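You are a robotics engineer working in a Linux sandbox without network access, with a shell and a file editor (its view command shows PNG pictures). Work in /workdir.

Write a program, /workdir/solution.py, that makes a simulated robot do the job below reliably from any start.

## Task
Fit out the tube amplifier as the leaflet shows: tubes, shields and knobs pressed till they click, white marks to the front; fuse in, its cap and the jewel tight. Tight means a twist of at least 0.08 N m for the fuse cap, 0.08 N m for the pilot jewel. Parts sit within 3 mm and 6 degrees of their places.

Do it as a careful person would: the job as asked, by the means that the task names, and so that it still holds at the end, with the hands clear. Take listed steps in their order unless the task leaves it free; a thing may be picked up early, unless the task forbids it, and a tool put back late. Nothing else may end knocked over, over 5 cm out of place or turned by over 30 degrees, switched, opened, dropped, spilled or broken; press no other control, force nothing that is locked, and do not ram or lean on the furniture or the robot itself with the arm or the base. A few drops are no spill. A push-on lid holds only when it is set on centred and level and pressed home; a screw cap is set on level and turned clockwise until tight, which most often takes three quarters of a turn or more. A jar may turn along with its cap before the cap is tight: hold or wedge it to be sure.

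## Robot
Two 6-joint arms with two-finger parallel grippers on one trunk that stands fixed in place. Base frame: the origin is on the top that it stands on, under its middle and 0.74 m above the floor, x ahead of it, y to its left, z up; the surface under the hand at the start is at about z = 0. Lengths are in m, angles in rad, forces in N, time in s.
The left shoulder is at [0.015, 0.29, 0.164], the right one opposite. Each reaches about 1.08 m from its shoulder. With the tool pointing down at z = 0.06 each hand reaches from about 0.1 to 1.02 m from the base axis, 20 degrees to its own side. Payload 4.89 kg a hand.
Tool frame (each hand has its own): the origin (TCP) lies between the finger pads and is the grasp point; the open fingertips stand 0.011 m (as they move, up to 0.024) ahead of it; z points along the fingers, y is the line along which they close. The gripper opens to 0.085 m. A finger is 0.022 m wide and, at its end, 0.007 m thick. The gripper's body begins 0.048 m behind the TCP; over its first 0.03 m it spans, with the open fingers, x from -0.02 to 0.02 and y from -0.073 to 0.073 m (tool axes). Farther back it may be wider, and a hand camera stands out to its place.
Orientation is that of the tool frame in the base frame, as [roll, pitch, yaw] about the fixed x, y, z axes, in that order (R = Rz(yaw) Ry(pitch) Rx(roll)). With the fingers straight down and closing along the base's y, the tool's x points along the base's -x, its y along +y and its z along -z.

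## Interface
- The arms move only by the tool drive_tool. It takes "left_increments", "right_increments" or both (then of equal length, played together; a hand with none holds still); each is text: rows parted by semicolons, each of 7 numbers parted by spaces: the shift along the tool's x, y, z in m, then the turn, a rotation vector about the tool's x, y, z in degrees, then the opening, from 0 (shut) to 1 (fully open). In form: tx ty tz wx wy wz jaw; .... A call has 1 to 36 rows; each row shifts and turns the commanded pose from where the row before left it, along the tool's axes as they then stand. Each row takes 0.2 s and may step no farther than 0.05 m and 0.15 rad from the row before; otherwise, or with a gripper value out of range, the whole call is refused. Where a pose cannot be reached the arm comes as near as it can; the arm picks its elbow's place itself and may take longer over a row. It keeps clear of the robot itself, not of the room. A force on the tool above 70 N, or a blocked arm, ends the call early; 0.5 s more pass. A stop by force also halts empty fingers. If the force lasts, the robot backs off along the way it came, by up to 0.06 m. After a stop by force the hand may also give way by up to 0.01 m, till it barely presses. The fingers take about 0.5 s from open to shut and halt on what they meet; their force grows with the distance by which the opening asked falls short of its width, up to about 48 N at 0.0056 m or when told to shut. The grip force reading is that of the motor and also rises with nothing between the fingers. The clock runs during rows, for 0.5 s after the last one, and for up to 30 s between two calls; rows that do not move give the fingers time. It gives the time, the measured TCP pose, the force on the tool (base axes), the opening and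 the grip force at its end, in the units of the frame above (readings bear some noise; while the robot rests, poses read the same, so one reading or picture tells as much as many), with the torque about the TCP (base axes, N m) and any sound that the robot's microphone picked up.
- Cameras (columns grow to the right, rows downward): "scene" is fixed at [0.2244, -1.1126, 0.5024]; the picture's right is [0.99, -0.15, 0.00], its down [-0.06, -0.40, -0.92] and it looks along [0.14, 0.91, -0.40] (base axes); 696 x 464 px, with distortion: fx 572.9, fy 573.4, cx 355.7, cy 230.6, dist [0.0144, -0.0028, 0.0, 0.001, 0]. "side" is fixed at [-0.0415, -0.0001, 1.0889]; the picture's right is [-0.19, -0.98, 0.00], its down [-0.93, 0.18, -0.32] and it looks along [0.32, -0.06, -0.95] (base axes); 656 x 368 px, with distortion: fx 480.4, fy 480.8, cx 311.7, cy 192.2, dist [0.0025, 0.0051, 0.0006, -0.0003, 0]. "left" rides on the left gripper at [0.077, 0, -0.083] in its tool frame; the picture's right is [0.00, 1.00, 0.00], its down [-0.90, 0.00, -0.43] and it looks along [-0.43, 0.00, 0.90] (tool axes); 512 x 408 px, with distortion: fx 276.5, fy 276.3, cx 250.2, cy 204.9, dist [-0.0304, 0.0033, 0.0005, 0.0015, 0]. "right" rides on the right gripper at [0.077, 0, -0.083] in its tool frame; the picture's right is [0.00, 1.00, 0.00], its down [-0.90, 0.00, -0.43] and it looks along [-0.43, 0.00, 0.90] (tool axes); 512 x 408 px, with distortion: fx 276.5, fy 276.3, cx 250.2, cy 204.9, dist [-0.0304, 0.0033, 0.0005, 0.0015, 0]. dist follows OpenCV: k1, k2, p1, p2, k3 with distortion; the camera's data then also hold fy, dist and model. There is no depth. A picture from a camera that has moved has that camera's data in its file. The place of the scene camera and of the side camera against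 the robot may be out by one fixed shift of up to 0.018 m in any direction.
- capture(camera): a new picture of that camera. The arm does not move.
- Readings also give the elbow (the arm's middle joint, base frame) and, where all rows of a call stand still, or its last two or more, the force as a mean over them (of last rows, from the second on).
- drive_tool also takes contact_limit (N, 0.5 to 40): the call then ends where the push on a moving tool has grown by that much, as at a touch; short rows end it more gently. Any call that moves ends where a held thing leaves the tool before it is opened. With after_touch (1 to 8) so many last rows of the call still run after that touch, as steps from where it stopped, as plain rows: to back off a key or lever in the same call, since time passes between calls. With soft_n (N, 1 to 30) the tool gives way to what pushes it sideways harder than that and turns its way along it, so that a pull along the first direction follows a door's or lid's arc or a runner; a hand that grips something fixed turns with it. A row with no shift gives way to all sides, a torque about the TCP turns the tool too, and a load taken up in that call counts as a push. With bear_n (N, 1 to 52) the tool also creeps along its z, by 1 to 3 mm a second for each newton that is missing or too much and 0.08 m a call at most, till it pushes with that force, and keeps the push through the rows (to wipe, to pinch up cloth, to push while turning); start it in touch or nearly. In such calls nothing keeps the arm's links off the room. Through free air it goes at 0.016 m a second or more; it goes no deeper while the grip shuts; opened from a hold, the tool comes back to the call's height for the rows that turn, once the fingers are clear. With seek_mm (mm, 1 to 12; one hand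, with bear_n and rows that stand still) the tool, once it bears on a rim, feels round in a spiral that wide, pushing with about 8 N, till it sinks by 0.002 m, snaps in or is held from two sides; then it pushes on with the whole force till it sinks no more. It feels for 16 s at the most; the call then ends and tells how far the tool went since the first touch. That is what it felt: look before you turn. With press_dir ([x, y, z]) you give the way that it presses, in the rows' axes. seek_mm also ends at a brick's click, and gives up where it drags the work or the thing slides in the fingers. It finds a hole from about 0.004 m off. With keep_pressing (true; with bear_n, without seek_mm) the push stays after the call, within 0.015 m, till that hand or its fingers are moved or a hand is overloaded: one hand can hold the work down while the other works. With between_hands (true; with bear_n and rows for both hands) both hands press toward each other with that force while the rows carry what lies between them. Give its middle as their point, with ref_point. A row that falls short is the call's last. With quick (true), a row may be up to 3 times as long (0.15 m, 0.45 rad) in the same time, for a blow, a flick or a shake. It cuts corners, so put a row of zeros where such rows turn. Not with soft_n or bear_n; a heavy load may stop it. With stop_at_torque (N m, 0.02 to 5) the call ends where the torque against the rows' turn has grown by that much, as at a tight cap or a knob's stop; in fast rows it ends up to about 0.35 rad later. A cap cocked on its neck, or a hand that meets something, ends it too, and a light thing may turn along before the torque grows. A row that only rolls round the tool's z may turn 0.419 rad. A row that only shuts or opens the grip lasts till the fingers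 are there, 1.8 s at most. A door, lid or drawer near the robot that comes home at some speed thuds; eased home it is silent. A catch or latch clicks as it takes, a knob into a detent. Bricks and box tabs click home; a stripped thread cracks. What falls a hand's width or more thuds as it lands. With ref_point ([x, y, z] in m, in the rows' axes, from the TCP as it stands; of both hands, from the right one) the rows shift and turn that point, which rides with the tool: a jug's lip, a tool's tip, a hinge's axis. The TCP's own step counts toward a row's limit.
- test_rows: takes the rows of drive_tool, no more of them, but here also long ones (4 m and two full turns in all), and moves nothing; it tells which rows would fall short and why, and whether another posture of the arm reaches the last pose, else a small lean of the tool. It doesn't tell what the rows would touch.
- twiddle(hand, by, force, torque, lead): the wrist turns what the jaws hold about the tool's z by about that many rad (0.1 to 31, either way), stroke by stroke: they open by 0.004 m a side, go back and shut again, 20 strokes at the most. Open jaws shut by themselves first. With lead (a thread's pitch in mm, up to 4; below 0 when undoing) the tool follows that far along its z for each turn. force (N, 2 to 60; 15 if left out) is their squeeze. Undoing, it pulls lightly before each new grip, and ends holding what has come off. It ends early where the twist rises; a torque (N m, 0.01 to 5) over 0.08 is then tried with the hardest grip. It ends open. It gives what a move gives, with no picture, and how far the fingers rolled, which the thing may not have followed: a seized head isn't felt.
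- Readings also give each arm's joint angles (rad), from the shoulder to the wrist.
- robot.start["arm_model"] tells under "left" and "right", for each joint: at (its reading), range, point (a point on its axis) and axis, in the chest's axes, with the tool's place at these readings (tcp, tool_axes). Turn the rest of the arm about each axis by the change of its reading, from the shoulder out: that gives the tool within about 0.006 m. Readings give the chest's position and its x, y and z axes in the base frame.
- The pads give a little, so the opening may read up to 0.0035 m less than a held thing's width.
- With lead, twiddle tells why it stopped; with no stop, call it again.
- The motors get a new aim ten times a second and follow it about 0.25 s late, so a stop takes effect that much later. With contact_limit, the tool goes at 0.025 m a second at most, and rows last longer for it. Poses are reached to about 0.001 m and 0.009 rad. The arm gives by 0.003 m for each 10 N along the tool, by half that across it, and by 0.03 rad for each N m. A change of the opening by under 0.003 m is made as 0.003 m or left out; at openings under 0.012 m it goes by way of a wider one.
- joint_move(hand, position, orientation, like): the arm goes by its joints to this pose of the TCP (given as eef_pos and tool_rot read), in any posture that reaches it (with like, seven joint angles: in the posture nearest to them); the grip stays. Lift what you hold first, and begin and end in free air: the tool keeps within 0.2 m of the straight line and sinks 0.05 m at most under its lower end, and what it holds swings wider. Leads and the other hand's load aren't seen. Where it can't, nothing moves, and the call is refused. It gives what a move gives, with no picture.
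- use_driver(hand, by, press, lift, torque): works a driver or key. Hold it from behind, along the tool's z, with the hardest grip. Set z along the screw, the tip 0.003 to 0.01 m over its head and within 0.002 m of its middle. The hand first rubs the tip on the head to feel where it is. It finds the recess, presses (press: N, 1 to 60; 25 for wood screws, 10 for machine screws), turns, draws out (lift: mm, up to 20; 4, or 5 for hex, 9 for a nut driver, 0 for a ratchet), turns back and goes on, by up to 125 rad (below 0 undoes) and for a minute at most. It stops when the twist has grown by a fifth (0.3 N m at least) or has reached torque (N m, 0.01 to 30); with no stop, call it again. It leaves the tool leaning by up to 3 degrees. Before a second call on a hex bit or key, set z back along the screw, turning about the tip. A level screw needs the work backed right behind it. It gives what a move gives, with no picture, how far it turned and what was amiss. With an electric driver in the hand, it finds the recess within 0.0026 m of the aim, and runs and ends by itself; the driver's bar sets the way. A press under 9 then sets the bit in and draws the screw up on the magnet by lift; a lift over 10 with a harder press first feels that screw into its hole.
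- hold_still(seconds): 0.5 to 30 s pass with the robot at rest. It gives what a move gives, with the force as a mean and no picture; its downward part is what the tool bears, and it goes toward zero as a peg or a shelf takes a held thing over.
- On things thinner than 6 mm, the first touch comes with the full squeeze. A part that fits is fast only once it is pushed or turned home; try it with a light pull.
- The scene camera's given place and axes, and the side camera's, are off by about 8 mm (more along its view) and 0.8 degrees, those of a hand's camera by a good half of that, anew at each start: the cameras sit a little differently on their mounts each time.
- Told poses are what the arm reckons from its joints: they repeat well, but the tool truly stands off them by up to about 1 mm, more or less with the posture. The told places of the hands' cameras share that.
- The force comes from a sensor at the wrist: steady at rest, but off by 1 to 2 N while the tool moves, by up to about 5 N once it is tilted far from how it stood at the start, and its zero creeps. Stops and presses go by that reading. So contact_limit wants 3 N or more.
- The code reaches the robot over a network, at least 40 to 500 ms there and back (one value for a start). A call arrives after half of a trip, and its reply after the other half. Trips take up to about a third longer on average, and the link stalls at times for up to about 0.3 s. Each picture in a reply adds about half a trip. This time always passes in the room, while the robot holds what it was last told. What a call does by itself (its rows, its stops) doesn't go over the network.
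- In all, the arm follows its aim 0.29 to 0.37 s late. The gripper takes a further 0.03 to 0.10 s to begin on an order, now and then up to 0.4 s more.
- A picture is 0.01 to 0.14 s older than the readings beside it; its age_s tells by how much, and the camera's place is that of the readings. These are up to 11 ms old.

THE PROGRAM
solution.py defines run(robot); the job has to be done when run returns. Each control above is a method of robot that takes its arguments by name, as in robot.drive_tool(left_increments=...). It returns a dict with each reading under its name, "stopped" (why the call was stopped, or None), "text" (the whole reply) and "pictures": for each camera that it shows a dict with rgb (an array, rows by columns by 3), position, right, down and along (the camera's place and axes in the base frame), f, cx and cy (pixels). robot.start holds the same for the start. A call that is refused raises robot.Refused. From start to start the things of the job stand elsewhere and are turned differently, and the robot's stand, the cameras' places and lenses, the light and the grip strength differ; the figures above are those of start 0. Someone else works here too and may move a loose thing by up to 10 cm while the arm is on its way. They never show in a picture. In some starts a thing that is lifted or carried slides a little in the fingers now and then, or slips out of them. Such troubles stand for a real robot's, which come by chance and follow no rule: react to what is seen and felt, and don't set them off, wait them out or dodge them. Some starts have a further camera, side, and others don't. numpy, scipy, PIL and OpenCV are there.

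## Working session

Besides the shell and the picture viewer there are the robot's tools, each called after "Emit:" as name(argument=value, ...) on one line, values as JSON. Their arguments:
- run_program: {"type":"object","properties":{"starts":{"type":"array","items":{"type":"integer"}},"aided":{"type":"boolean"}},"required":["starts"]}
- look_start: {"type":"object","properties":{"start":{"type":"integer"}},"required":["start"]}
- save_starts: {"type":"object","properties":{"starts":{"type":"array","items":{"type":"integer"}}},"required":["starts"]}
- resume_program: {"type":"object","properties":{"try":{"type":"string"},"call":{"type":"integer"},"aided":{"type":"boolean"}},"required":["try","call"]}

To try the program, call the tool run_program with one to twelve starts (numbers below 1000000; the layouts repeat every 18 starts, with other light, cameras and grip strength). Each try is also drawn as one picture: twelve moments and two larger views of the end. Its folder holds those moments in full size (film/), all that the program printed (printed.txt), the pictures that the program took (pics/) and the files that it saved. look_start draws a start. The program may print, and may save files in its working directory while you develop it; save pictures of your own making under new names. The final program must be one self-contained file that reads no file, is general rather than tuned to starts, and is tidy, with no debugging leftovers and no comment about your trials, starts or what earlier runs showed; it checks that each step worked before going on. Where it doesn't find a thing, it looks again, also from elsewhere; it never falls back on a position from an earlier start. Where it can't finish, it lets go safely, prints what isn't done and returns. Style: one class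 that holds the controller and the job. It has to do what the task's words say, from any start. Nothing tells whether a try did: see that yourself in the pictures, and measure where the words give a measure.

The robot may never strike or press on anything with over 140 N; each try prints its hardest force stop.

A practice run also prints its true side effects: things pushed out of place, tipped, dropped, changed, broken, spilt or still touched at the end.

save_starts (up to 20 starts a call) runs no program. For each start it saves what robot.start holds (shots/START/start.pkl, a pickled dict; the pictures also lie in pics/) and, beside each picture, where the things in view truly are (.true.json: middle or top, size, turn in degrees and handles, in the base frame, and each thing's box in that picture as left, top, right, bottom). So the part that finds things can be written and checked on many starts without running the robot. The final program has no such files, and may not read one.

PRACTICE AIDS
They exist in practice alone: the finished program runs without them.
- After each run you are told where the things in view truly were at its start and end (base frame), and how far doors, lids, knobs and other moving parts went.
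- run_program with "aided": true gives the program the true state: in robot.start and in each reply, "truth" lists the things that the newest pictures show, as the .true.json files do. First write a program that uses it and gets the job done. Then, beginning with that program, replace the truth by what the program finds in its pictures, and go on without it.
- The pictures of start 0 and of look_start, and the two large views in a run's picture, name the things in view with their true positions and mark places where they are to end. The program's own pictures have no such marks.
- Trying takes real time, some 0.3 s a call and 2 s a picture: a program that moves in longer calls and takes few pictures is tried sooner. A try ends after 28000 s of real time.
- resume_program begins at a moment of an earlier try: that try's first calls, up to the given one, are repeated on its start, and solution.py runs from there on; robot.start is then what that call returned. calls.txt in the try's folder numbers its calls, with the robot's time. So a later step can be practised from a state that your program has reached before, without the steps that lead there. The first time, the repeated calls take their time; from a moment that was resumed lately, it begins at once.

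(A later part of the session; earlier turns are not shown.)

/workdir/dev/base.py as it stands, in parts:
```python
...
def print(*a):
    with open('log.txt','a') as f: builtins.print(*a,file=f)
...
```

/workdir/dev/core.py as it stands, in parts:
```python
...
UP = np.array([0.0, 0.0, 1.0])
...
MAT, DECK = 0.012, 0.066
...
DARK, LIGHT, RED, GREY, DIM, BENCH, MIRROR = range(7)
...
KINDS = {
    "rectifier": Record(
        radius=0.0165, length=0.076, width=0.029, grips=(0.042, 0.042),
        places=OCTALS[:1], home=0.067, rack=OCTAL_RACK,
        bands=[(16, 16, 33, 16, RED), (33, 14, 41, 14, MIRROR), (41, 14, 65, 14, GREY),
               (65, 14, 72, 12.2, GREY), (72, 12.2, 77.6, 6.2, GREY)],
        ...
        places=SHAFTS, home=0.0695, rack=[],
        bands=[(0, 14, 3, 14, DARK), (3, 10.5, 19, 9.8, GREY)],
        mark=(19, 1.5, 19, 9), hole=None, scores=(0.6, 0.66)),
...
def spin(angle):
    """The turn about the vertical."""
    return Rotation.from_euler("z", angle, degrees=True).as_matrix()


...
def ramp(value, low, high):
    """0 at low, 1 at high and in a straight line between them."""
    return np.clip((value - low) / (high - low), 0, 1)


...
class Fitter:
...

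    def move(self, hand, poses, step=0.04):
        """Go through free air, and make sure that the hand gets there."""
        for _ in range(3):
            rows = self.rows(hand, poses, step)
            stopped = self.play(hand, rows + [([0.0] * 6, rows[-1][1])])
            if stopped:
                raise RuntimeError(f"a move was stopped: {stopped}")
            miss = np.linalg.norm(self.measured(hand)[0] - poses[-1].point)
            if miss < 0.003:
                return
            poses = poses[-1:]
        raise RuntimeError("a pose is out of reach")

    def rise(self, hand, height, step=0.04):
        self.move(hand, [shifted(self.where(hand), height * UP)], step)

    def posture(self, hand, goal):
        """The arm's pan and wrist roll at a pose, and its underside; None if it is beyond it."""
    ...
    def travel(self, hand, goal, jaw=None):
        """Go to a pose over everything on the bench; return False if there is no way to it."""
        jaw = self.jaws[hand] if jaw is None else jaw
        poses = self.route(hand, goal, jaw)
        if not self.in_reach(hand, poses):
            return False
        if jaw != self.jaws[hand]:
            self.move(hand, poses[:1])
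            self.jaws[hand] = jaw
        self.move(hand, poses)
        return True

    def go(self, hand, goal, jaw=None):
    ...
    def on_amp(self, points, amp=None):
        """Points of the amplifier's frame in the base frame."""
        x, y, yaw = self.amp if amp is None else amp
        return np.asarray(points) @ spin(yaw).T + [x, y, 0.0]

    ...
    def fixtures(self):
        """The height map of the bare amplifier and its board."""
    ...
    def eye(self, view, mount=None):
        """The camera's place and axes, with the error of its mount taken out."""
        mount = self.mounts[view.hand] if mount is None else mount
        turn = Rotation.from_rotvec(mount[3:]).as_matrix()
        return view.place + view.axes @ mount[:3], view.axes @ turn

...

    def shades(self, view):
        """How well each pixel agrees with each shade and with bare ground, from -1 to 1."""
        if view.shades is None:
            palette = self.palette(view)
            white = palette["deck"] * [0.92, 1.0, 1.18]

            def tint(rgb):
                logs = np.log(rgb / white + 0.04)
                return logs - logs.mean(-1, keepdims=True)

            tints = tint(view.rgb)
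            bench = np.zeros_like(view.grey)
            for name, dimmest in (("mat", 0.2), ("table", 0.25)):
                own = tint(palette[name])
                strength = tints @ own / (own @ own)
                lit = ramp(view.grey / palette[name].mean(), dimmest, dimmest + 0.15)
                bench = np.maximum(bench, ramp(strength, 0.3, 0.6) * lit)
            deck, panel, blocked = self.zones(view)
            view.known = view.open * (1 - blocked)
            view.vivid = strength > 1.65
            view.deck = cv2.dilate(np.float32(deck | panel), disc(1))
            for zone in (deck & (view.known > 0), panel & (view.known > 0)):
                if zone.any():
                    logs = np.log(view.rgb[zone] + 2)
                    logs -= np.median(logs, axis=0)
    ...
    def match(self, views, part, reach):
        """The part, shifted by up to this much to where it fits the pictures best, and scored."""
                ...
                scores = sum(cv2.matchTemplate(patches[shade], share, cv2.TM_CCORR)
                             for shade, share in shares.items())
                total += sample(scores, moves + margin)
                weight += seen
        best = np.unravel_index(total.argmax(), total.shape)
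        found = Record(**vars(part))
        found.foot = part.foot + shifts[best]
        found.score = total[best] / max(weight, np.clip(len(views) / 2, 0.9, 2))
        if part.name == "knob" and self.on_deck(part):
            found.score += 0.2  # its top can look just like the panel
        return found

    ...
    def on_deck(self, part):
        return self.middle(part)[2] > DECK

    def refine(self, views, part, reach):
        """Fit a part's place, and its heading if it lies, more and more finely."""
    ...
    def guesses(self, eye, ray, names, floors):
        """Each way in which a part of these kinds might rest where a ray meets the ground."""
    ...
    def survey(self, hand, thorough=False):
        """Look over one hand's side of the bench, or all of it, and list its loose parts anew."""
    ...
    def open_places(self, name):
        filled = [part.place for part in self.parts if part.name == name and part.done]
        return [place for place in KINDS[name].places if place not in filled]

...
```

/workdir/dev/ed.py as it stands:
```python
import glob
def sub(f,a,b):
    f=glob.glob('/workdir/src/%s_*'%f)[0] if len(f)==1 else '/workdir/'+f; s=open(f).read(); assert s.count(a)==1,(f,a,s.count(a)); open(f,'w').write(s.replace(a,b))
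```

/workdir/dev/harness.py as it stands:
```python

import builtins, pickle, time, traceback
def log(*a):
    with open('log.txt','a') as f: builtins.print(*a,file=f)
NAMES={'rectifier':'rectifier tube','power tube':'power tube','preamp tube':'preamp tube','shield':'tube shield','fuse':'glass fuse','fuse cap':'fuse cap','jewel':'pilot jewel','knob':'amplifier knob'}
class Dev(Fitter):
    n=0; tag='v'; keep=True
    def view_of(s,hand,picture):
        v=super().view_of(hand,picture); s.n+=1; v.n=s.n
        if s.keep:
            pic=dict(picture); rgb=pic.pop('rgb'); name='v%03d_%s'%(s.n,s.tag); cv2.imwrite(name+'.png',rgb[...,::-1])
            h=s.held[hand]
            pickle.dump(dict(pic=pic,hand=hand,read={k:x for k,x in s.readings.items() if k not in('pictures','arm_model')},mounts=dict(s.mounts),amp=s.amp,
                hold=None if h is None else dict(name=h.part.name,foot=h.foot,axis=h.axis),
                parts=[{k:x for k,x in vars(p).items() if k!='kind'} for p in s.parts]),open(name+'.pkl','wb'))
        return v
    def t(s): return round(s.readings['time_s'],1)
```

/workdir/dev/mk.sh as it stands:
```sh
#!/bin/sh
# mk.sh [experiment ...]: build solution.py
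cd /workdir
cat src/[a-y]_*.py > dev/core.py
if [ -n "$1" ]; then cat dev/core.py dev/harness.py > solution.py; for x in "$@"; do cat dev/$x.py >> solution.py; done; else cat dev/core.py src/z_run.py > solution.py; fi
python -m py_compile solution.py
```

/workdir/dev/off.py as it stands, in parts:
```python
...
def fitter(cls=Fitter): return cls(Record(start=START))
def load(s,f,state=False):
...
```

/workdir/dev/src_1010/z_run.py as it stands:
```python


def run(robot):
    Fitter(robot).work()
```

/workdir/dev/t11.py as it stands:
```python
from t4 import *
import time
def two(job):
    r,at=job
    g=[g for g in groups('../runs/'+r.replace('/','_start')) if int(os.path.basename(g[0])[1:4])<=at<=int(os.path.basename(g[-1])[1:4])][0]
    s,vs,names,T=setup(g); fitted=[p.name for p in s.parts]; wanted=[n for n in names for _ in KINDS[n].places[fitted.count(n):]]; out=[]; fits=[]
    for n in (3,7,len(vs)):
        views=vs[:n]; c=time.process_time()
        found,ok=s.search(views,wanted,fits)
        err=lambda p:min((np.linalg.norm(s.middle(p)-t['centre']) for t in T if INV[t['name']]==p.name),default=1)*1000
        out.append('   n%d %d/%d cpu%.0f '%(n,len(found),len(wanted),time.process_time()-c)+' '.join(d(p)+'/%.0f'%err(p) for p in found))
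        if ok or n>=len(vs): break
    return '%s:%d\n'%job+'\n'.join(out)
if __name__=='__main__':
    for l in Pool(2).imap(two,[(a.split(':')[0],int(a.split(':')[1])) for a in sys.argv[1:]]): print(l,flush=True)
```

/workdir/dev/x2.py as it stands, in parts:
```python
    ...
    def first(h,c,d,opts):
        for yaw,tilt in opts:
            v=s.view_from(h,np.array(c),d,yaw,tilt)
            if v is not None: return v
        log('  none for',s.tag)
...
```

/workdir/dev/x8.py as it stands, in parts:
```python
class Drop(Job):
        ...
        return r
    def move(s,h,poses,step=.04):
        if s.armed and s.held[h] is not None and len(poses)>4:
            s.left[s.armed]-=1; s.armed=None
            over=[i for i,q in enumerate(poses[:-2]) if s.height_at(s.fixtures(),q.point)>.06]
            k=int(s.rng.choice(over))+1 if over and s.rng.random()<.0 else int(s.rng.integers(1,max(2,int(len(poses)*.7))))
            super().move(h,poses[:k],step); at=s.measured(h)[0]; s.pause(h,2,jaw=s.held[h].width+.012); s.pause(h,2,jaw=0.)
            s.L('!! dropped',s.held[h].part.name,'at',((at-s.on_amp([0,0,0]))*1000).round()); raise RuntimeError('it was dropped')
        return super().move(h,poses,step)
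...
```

View /tmp/m.png

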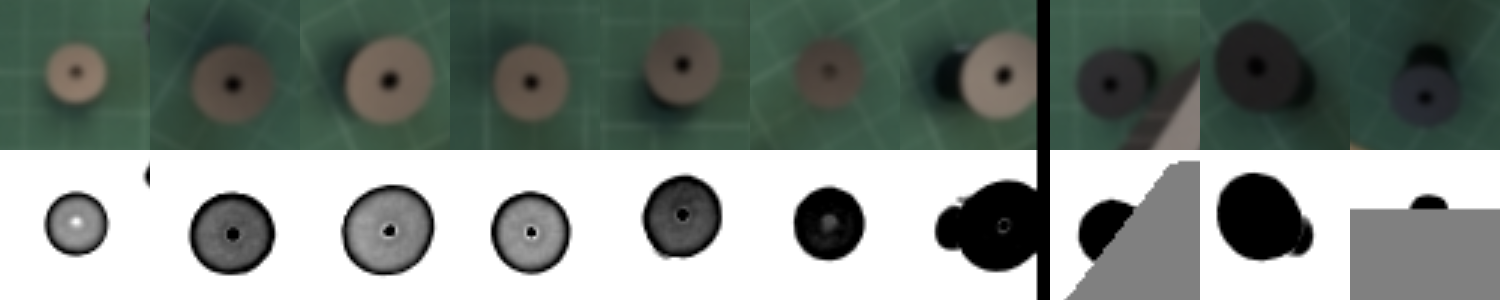

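```bash
cd /workdir/dev; cp -r ../src src_1440; cat > p.py <<'E'
import ed
ed.sub('b','''    def move(self, hand, poses, step=0.04):
        """Go through free air, and make sure that the hand gets there."""
''','''    def glide(self, hand, poses, step=0.04):
        """Go through free air; return whether the hand gets there."""
''')
ed.sub('b','''            if miss < 0.003:
                return
            poses = poses[-1:]
        raise RuntimeError("a pose is out of reach")
''','''            if miss < 0.003:
                return True
            poses = poses[-1:]
        return False

    def move(self, hand, poses, step=0.04):
        if not self.glide(hand, poses, step):
            raise RuntimeError("a pose is out of reach")
''')
ed.sub('b','''        self.move(hand, poses)
        return True
''','''        return self.glide(hand, poses)
''')
ed.sub('e','''        if part.name == "knob" and self.on_deck(part):
''','''        if part.name == "knob" and self.on_deck(part) and not self.open_places("fuse cap"):
''')
ed.sub('e','''    def shades(self, view):
''','''    def off_mat(self, view):
        """The pixels that can show the table or the racks; elsewhere a glossy part looks so."""
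        place, axes = self.eye(view)
        pixels = np.dstack(np.indices(view.grey.shape)[::-1])
        rays = np.dstack([(pixels - view.middle) / view.focus, np.ones_like(view.grey)]) @ axes.T
        points = place + rays * (MAT - place[2]) / np.minimum(rays[..., 2:], -0.01)
        local = (points - self.on_amp([0, 0, 0])) @ spin(self.amp[2])
        return (abs(local[..., 0]) > 0.14) | (local[..., 1] < -0.33) | (local[..., 1] > 0.17)

    def shades(self, view):
''')
ed.sub('e','''            for name, dimmest in (("mat", 0.2), ("table", 0.25)):
''','''            for name, dimmest, region in (("mat", 0.2, 1), ("table", 0.25, self.off_mat(view))):
''')
ed.sub('e','''ramp(strength, 0.3, 0.6) * lit)''','''ramp(strength, 0.3, 0.6) * lit * region)''')
E
python p.py; cat ../src/[a-y]_*.py > core.py; cat t12.py; cat t3.py; cat off.py
```

```text
"""t12.py [pattern]: search() on the first surveys"""
from t3 import *
W=['shield']*3+['fuse cap','jewel']+['knob']*4
def go(f):
    s,vs,T=loadset(f); fits=[]; out=[]
    for n in sorted({min(3,len(vs)),len(vs)}):
        found,ok=s.search(vs[:n],W,fits)
        if ok: break
    err=lambda p:min((np.linalg.norm((s.middle(p)-t['centre'])[:2]) for t in T if INV[t['name']]==p.name),default=1)*1000
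    deck=max([(p.score-p.kind.scores[0],p.name) for p in fits if s.on_deck(p)],default=(-1,''))
    bad=['%s %.2f/%.0f'%(p.name,p.score,err(p)) for p in found if err(p)>6]
    return f[5:-4],n,len(found),ok,bad,deck
if __name__=='__main__':
    fs=[f for a in sys.argv[1:] or ['*'] for f in sorted(glob.glob('sets/%s.pkl'%a))]
    res=Pool(2).map(go,fs,1); print(len(res),'sets; worst deck',sorted((round(float(r[5][0]),2),r[5][1],r[0]) for r in res)[-4:])
    for r in res:
        if r[1]>3 or not r[3] or r[4]: print(r[:5])
"""t3.py [pattern]: score margins of the first survey over all sets"""
from crops import *
import time
from multiprocessing import Pool
INV={v:k for k,v in NAMES.items()}
R=['fuse cap','jewel','knob','shield']
def loadset(f,blur=0):
    d=pickle.load(open(f,'rb')); s=fitter(); s.amp,s.mounts=d['amp'],d['mounts']; s.parts=[Record(kind=KINDS[p['name']],**p) for p in d['parts']]
    for v in d['vs']:
        v.rgb=cv2.GaussianBlur(np.float32(v.raw),(0,0),np.hypot(.6,blur)); v.grey=v.rgb.mean(2); v.open=np.float32(v.open); v.clear=np.float32(v.clear); v.shades=None
    return s,d['vs'],d['T']
def one(f):
    s,vs,T=loadset(f); c=time.process_time(); F=s.detect(vs,R); c=time.process_time()-c
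    return f[5:-4],[(p.name,s.middle(p),p.axis,p.score) for p in F],T,c,s.on_amp([0,0,0])
def report(res,verbose=True):
    true={n:[] for n in R}; false={n:[] for n in R}; errs=[]; s=fitter()
    for key,F,T,c,amp in res:
        dist=lambda p,t: np.linalg.norm(p[1][:2]-t['centre'][:2])
        for t in T:
            n=INV[t['name']]; b=max([p for p in F if p[0]==n and dist(p,t)<(.016 if n=='shield' and t['tilt'] else .009)],key=lambda p:p[3],default=None)
            true[n].append((0 if b is None else b[3],key+('L' if 45<t['tilt']<135 else 'I' if t['tilt']>135 else '')))
            if b is not None:
                errs.append(dist(b,t))
                w=max([p for p in F if p[0]!=n and dist(p,t)<.02],key=lambda p:p[3],default=None)
                if w and w[3]>b[3]-.03: print('  confused',key,n,round(b[3],2),w[0],round(w[3],2))
        for n in R:
            b=max([p for p in F if p[0]==n and all(dist(p,t)>.025 for t in T)],key=lambda p:p[3],default=None)
            if b: false[n].append((b[3],key+str(((b[1]-amp)[:2]*100).round().astype(int))))
    for n in R:
        a=sorted(true[n]); print('%s true med %.2f:'%(n,a[len(a)//2][0]),' '.join('%.2f %s'%x for x in a[:6])); print('     false:',' '.join('%.2f %s'%x for x in sorted(false[n])[::-1][:5]))
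    print('err mm med %.1f p99 %.1f; cpu %.1f'%(1000*np.median(errs),1000*np.percentile(errs,99),np.mean([r[3] for r in res])))
if __name__=='__main__':
    fs=[f for a in sys.argv[1:] or ['*'] for f in sorted(glob.glob('sets/%s.pkl'%a))]
    res=Pool(2).map(one,fs); pickle.dump(res,open('/tmp/t3.pkl','wb')); report(res)
"""offline access to saved views"""
import sys,glob,pickle,numpy as np,cv2,os
sys.path.insert(0,'/workdir/dev')
from core import *
import core
START=pickle.load(open("/workdir/shots/0/start.pkl","rb"))
NAMES={'rectifier':'rectifier tube','power tube':'power tube','preamp tube':'preamp tube','shield':'tube shield','fuse':'glass fuse','fuse cap':'fuse cap','jewel':'pilot jewel','knob':'amplifier knob'}
def fitter(cls=Fitter): return cls(Record(start=START))
def load(s,f,state=False):
    d=pickle.load(open(f[:-4]+'.pkl','rb')); pic=dict(d['pic']); pic['rgb']=cv2.imread(f[:-4]+'.png')[...,::-1]
    s.readings.update(d['read'])
    if state:
        s.mounts=d['mounts']; s.amp=d['amp']; s.parts=[Record(kind=KINDS[p['name']],**p) for p in d['parts']]
    h=d['hold']; s.held={k:None for k in SIDES}
    if h: s.held[d['hand']]=Record(part=Record(name=h['name'],kind=KINDS[h['name']]),foot=h['foot'],axis=h['axis'])
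    v=s.view_of(d['hand'],pic); v.truth=d['read'].get('truth'); v.raw=pic['rgb']; v.d=d; v.file=f
    return v
```

```bash
cd /workdir/dev; timeout 550 python t11.py 042/163:125 042/163:91 042/156:95 042/154:45 042/159:70 2>&1 | tail -30; ls ../runs/042_start159/*survey.png | sed 's/.*\/v//;s/_.*//' | tr '\n' ' '
```

```text
042/163:125
   n3 4/4 cpu3 kno^0.78/1 kno^0.75/1 kno^0.74/1 kno^0.62/5
   n7 4/4 cpu2 kno^0.78/1 kno^0.75/1 kno^0.74/1 kno^0.62/5
   n30 4/4 cpu27 kno^0.78/1 kno^0.75/1 kno^0.74/1 kno^0.62/5
042/163:91
   n3 4/4 cpu4 kno^0.81/1 kno^0.79/1 kno^0.68/1 kno-0.63/4
   n7 4/4 cpu3 kno^0.81/1 kno^0.79/1 kno^0.68/1 kno-0.63/4
   n30 4/4 cpu32 kno^0.81/1 kno^0.79/1 kno^0.68/1 kno-0.63/4
042/156:95
   n3 2/3 cpu2 kno^0.83/1 kno^0.83/1
   n7 2/3 cpu2 kno^0.83/1 kno^0.83/1
   n27 2/3 cpu25 kno^0.83/1 kno^0.83/1
042/154:45
   n3 8/9 cpu8 shid^0.92/1 jew^0.86/0 shid^0.85/1 kno^0.81/1 kno^0.80/1 fusc-0.78/1 kno^0.77/1 kno^0.76/1
   n7 8/9 cpu6 shid^0.92/1 jew^0.86/0 shid^0.85/1 kno^0.81/1 kno^0.80/1 fusc-0.78/1 kno^0.77/1 kno^0.76/1
   n29 8/9 cpu38 shid^0.92/1 jew^0.86/0 shid^0.85/1 kno^0.81/1 kno^0.80/1 fusc-0.78/1 kno^0.77/1 kno^0.76/1
042/159:70
   n3 5/6 cpu3 jew-0.77/1 kno^0.75/2 kno^0.75/2 kno^0.74/2 kno^0.73/2
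   n7 5/6 cpu2 jew-0.77/1 kno^0.75/2 kno^0.75/2 kno^0.74/2 kno^0.73/2
006 007 008 038 039 040 064 065 066 070 071 072 073 074 075 076 092 093 094 095 096 097 098 099 100 101 102 103 104 105 106 107 108 109 123 124 125 132 133 134 137 138 139 140 141 142 143 144 145 146 147 148 149 150 151 152 153 154 155 156 157 158 159 160 161 162 163 170 171 172 173 174 175 176 184 185 186 187 188 189 190 197 198 199 200 201 202 203 
```

```bash
cd /workdir/dev; cat > a.py <<'E'
from t4 import *
import copy
K0=list(KINDS['knob'].bands); K1=[(-0.1,0,0,13,GREY)]+K0
def hyp(s,vs,c,floor):
    out=[]
    for B in (K0,K1):
        KINDS['knob'].bands=B
        G=s.guesses(np.array([c[0],c[1],floor+.012]),-UP,['knob'],s.fixtures())
        F=[s.match(vs,g,.008) for g in G]
        cl=lambda f: 0 if f.axis[2]>.5 else 1 if f.axis[2]<-.5 else 2
        out.append([s.refine(vs,max((f for f in F if cl(f)==k),key=lambda f:f.score),.003).score for k in range(3)] if F else [0,0,0])
    return out
def one(run):
    res=[]; fs=sorted(glob.glob(run+'/v*exam*.png')+glob.glob(run+'/v*posture*.png')); n={}
    for f in sorted(glob.glob(run+'/v*.png')):
        d=pickle.load(open(f[:-4]+'.pkl','rb')); T=[t for t in d['read'].get('truth') or [] if t['name']=='amplifier knob' and t['centre'][2]<.04]
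        if d['hand']!='right' or d['hold'] or d['amp'] is None or not d['mounts']['right'].any(): continue
        pos=np.array(d['pic']['position']); al=np.array(d['pic']['along'])
        for t in T:
            r=t['centre']-pos; L=np.linalg.norm(r); k=0 if t['tilt']<45 else 1 if t['tilt']>135 else 2
            if L<.235 and r@al/L>.97 and n.get(k,0)<(3 if k==0 else 6):
                n[k]=n.get(k,0)+1; s=fitter(); v=load(s,f,True)
                res.append((k,f[8:-4],hyp(s,[v],t['centre'],MAT)))
    return res
if __name__=='__main__':
    R=sum(Pool(2).map(one,sorted(glob.glob('../runs/04[12]_*')+glob.glob('../runs/03[5-7]_*')),1),[])
    for k in range(3):
        A=np.array([r[2] for r in R if r[0]==k]); print('true',k,len(A))
        if not len(A): continue
        for b in range(2):
            m=A[:,b,k]-np.delete(A[:,b],k,1).max(1); print('  bands',b,'own',np.percentile(A[:,b,k],[0,10,50]).round(2),'margin',np.percentile(m,[0,5,10,25,50]).round(2),'wrong',(m<0).sum())
E
timeout 560 python a.py
```

```text
multiprocessing.pool.RemoteTraceback: 
"""
Traceback (most recent call last):
  File "/workdir/dev/a.py", line 23, in one
    res.append((k,f[8:-4],hyp(s,[v],t['centre'],MAT)))
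                          ~~~^^^^^^^^^^^^^^^^^^^^^^^
  File "/workdir/dev/a.py", line 9, in hyp
    F=[s.match(vs,g,.008) for g in G]
       ~~~~~~~^^^^^^^^^^^
  File "/workdir/dev/core.py", line 915, in match
    shades = self.shades(view)
  File "/workdir/dev/core.py", line 829, in shades
    white = palette["deck"] * [0.92, 1.0, 1.18]
            ~~~~~~~^^^^^^^^
KeyError: 'deck'
"""

The above exception was the direct cause of the following exception:

Traceback (most recent call last):
  File "/workdir/dev/a.py", line 26, in <module>
    R=sum(Pool(2).map(one,sorted(glob.glob('../runs/04[12]_*')+glob.glob('../runs/03[5-7]_*')),1),[])
          ~~~~~~~~~~~^^^^^^^^^^^^^^^^^^^^^^^^^^^^^^^^^^^^^^^^^^^^^^^^^^^^^^^^^^^^^^^^^^^^^^^^^^^^
KeyError: 'deck'
```

```bash
cd /workdir/dev; python - <<'E'
t=open('a.py').read()
t=t.replace("s=fitter(); v=load(s,f,True)","s=fitter(); s.shades(load(s,first,True)); v=load(s,f,True)")
t=t.replace("    for f in sorted(glob.glob(run+'/v*.png')):","    first=[f for f in sorted(glob.glob(run+'/v*survey.png')) if pickle.load(open(f[:-4]+'.pkl','rb'))['hand']=='right'][:1]\n    if not first: return []\n    first=first[0]\n    for f in sorted(glob.glob(run+'/v*.png')):")
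open('a.py','w').write(t)
E
timeout 560 python a.py 2>&1 | tail -20
```

```text
true 0 126
  bands 0 own [0.42 0.77 0.86] margin [-0.09  0.05  0.05  0.08  0.16] wrong 1
  bands 1 own [0.42 0.77 0.86] margin [-0.09  0.04  0.05  0.07  0.09] wrong 1
true 1 26
  bands 0 own [0.35 0.78 0.84] margin [-0.15  0.03  0.04  0.05  0.1 ] wrong 1
  bands 1 own [0.78 0.79 0.84] margin [0.02 0.03 0.04 0.07 0.11] wrong 0
true 2 29
  bands 0 own [0.51 0.54 0.66] margin [-0.02 -0.01  0.02  0.07  0.13] wrong 3
  bands 1 own [0.51 0.54 0.67] margin [-0.02 -0.01  0.01  0.07  0.13] wrong 3
```

```bash
cd /workdir/dev; cat > p.py <<'E'
import ed
ed.sub('a','''bands=[(0, 14, 3, 14, DARK), (3, 10.5, 19, 9.8, GREY)],''','''bands=[(-0.1, 0, 0, 13, GREY), (0, 14, 3, 14, DARK), (3, 10.5, 19, 9.8, GREY)],''')
t=open('t12.py').read()
t=t.replace("    return f[5:-4],n,len(found),ok,bad,deck","    bad+=['%s ax%.0f %.2f'%(p.name,p.axis[2],p.score) for p in found if p.name=='knob' and p.axis[2]<.5]\n    return f[5:-4],n,len(found),ok,bad,deck")
open('t12.py','w').write(t)
E
python p.py; cat ../src/[a-y]_*.py > core.py; timeout 570 python t12.py
```

```text
80 sets; worst deck [(-1.0, '', '038_209'), (-1.0, '', '038_210'), (-1.0, '', '038_211'), (-0.47, 'shield', '035_105')]
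('038_200', 3, 9, np.True_, ['shield 0.81/10'])
('038_204', 3, 9, np.True_, ['shield 0.83/10'])
('038_207', 3, 9, np.True_, ['shield 0.83/12'])
('038_210', 3, 9, np.True_, ['shield 0.80/12'])
('038_211', 3, 9, np.True_, ['shield 0.86/11'])
```

```bash
cd /workdir; sed -i 's/    def move(s,h,poses,step=.04):/    def glide(s,h,poses,step=.04):/; s/super().move(/super().glide(/g' dev/x8.py; sh dev/mk.sh; awk 'length>100{print FILENAME": "FNR": "length}' solution.py; python - <<'E'
import ast,re
src=open('/workdir/solution.py').read(); tree=ast.parse(src)
names=[n.name for n in ast.walk(tree) if isinstance(n,ast.FunctionDef)]
names+=[t.id for n in tree.body if isinstance(n,ast.Assign) for x in n.targets for t in ast.walk(x) if isinstance(t,ast.Name)]
names+=[a.asname or a.name for n in tree.body if isinstance(n,(ast.Import,ast.ImportFrom)) for a in n.names]
print([n for n in names if len(re.findall(r'\b'+n+r'\b',src))<2], sum(isinstance(n,ast.ClassDef) for n in ast.walk(tree)))
print(re.findall(r'\b(?:open\(|truth|pickle|import os|sleep)',src))
E
```

```text
['run', '__init__'] 1
[]
```

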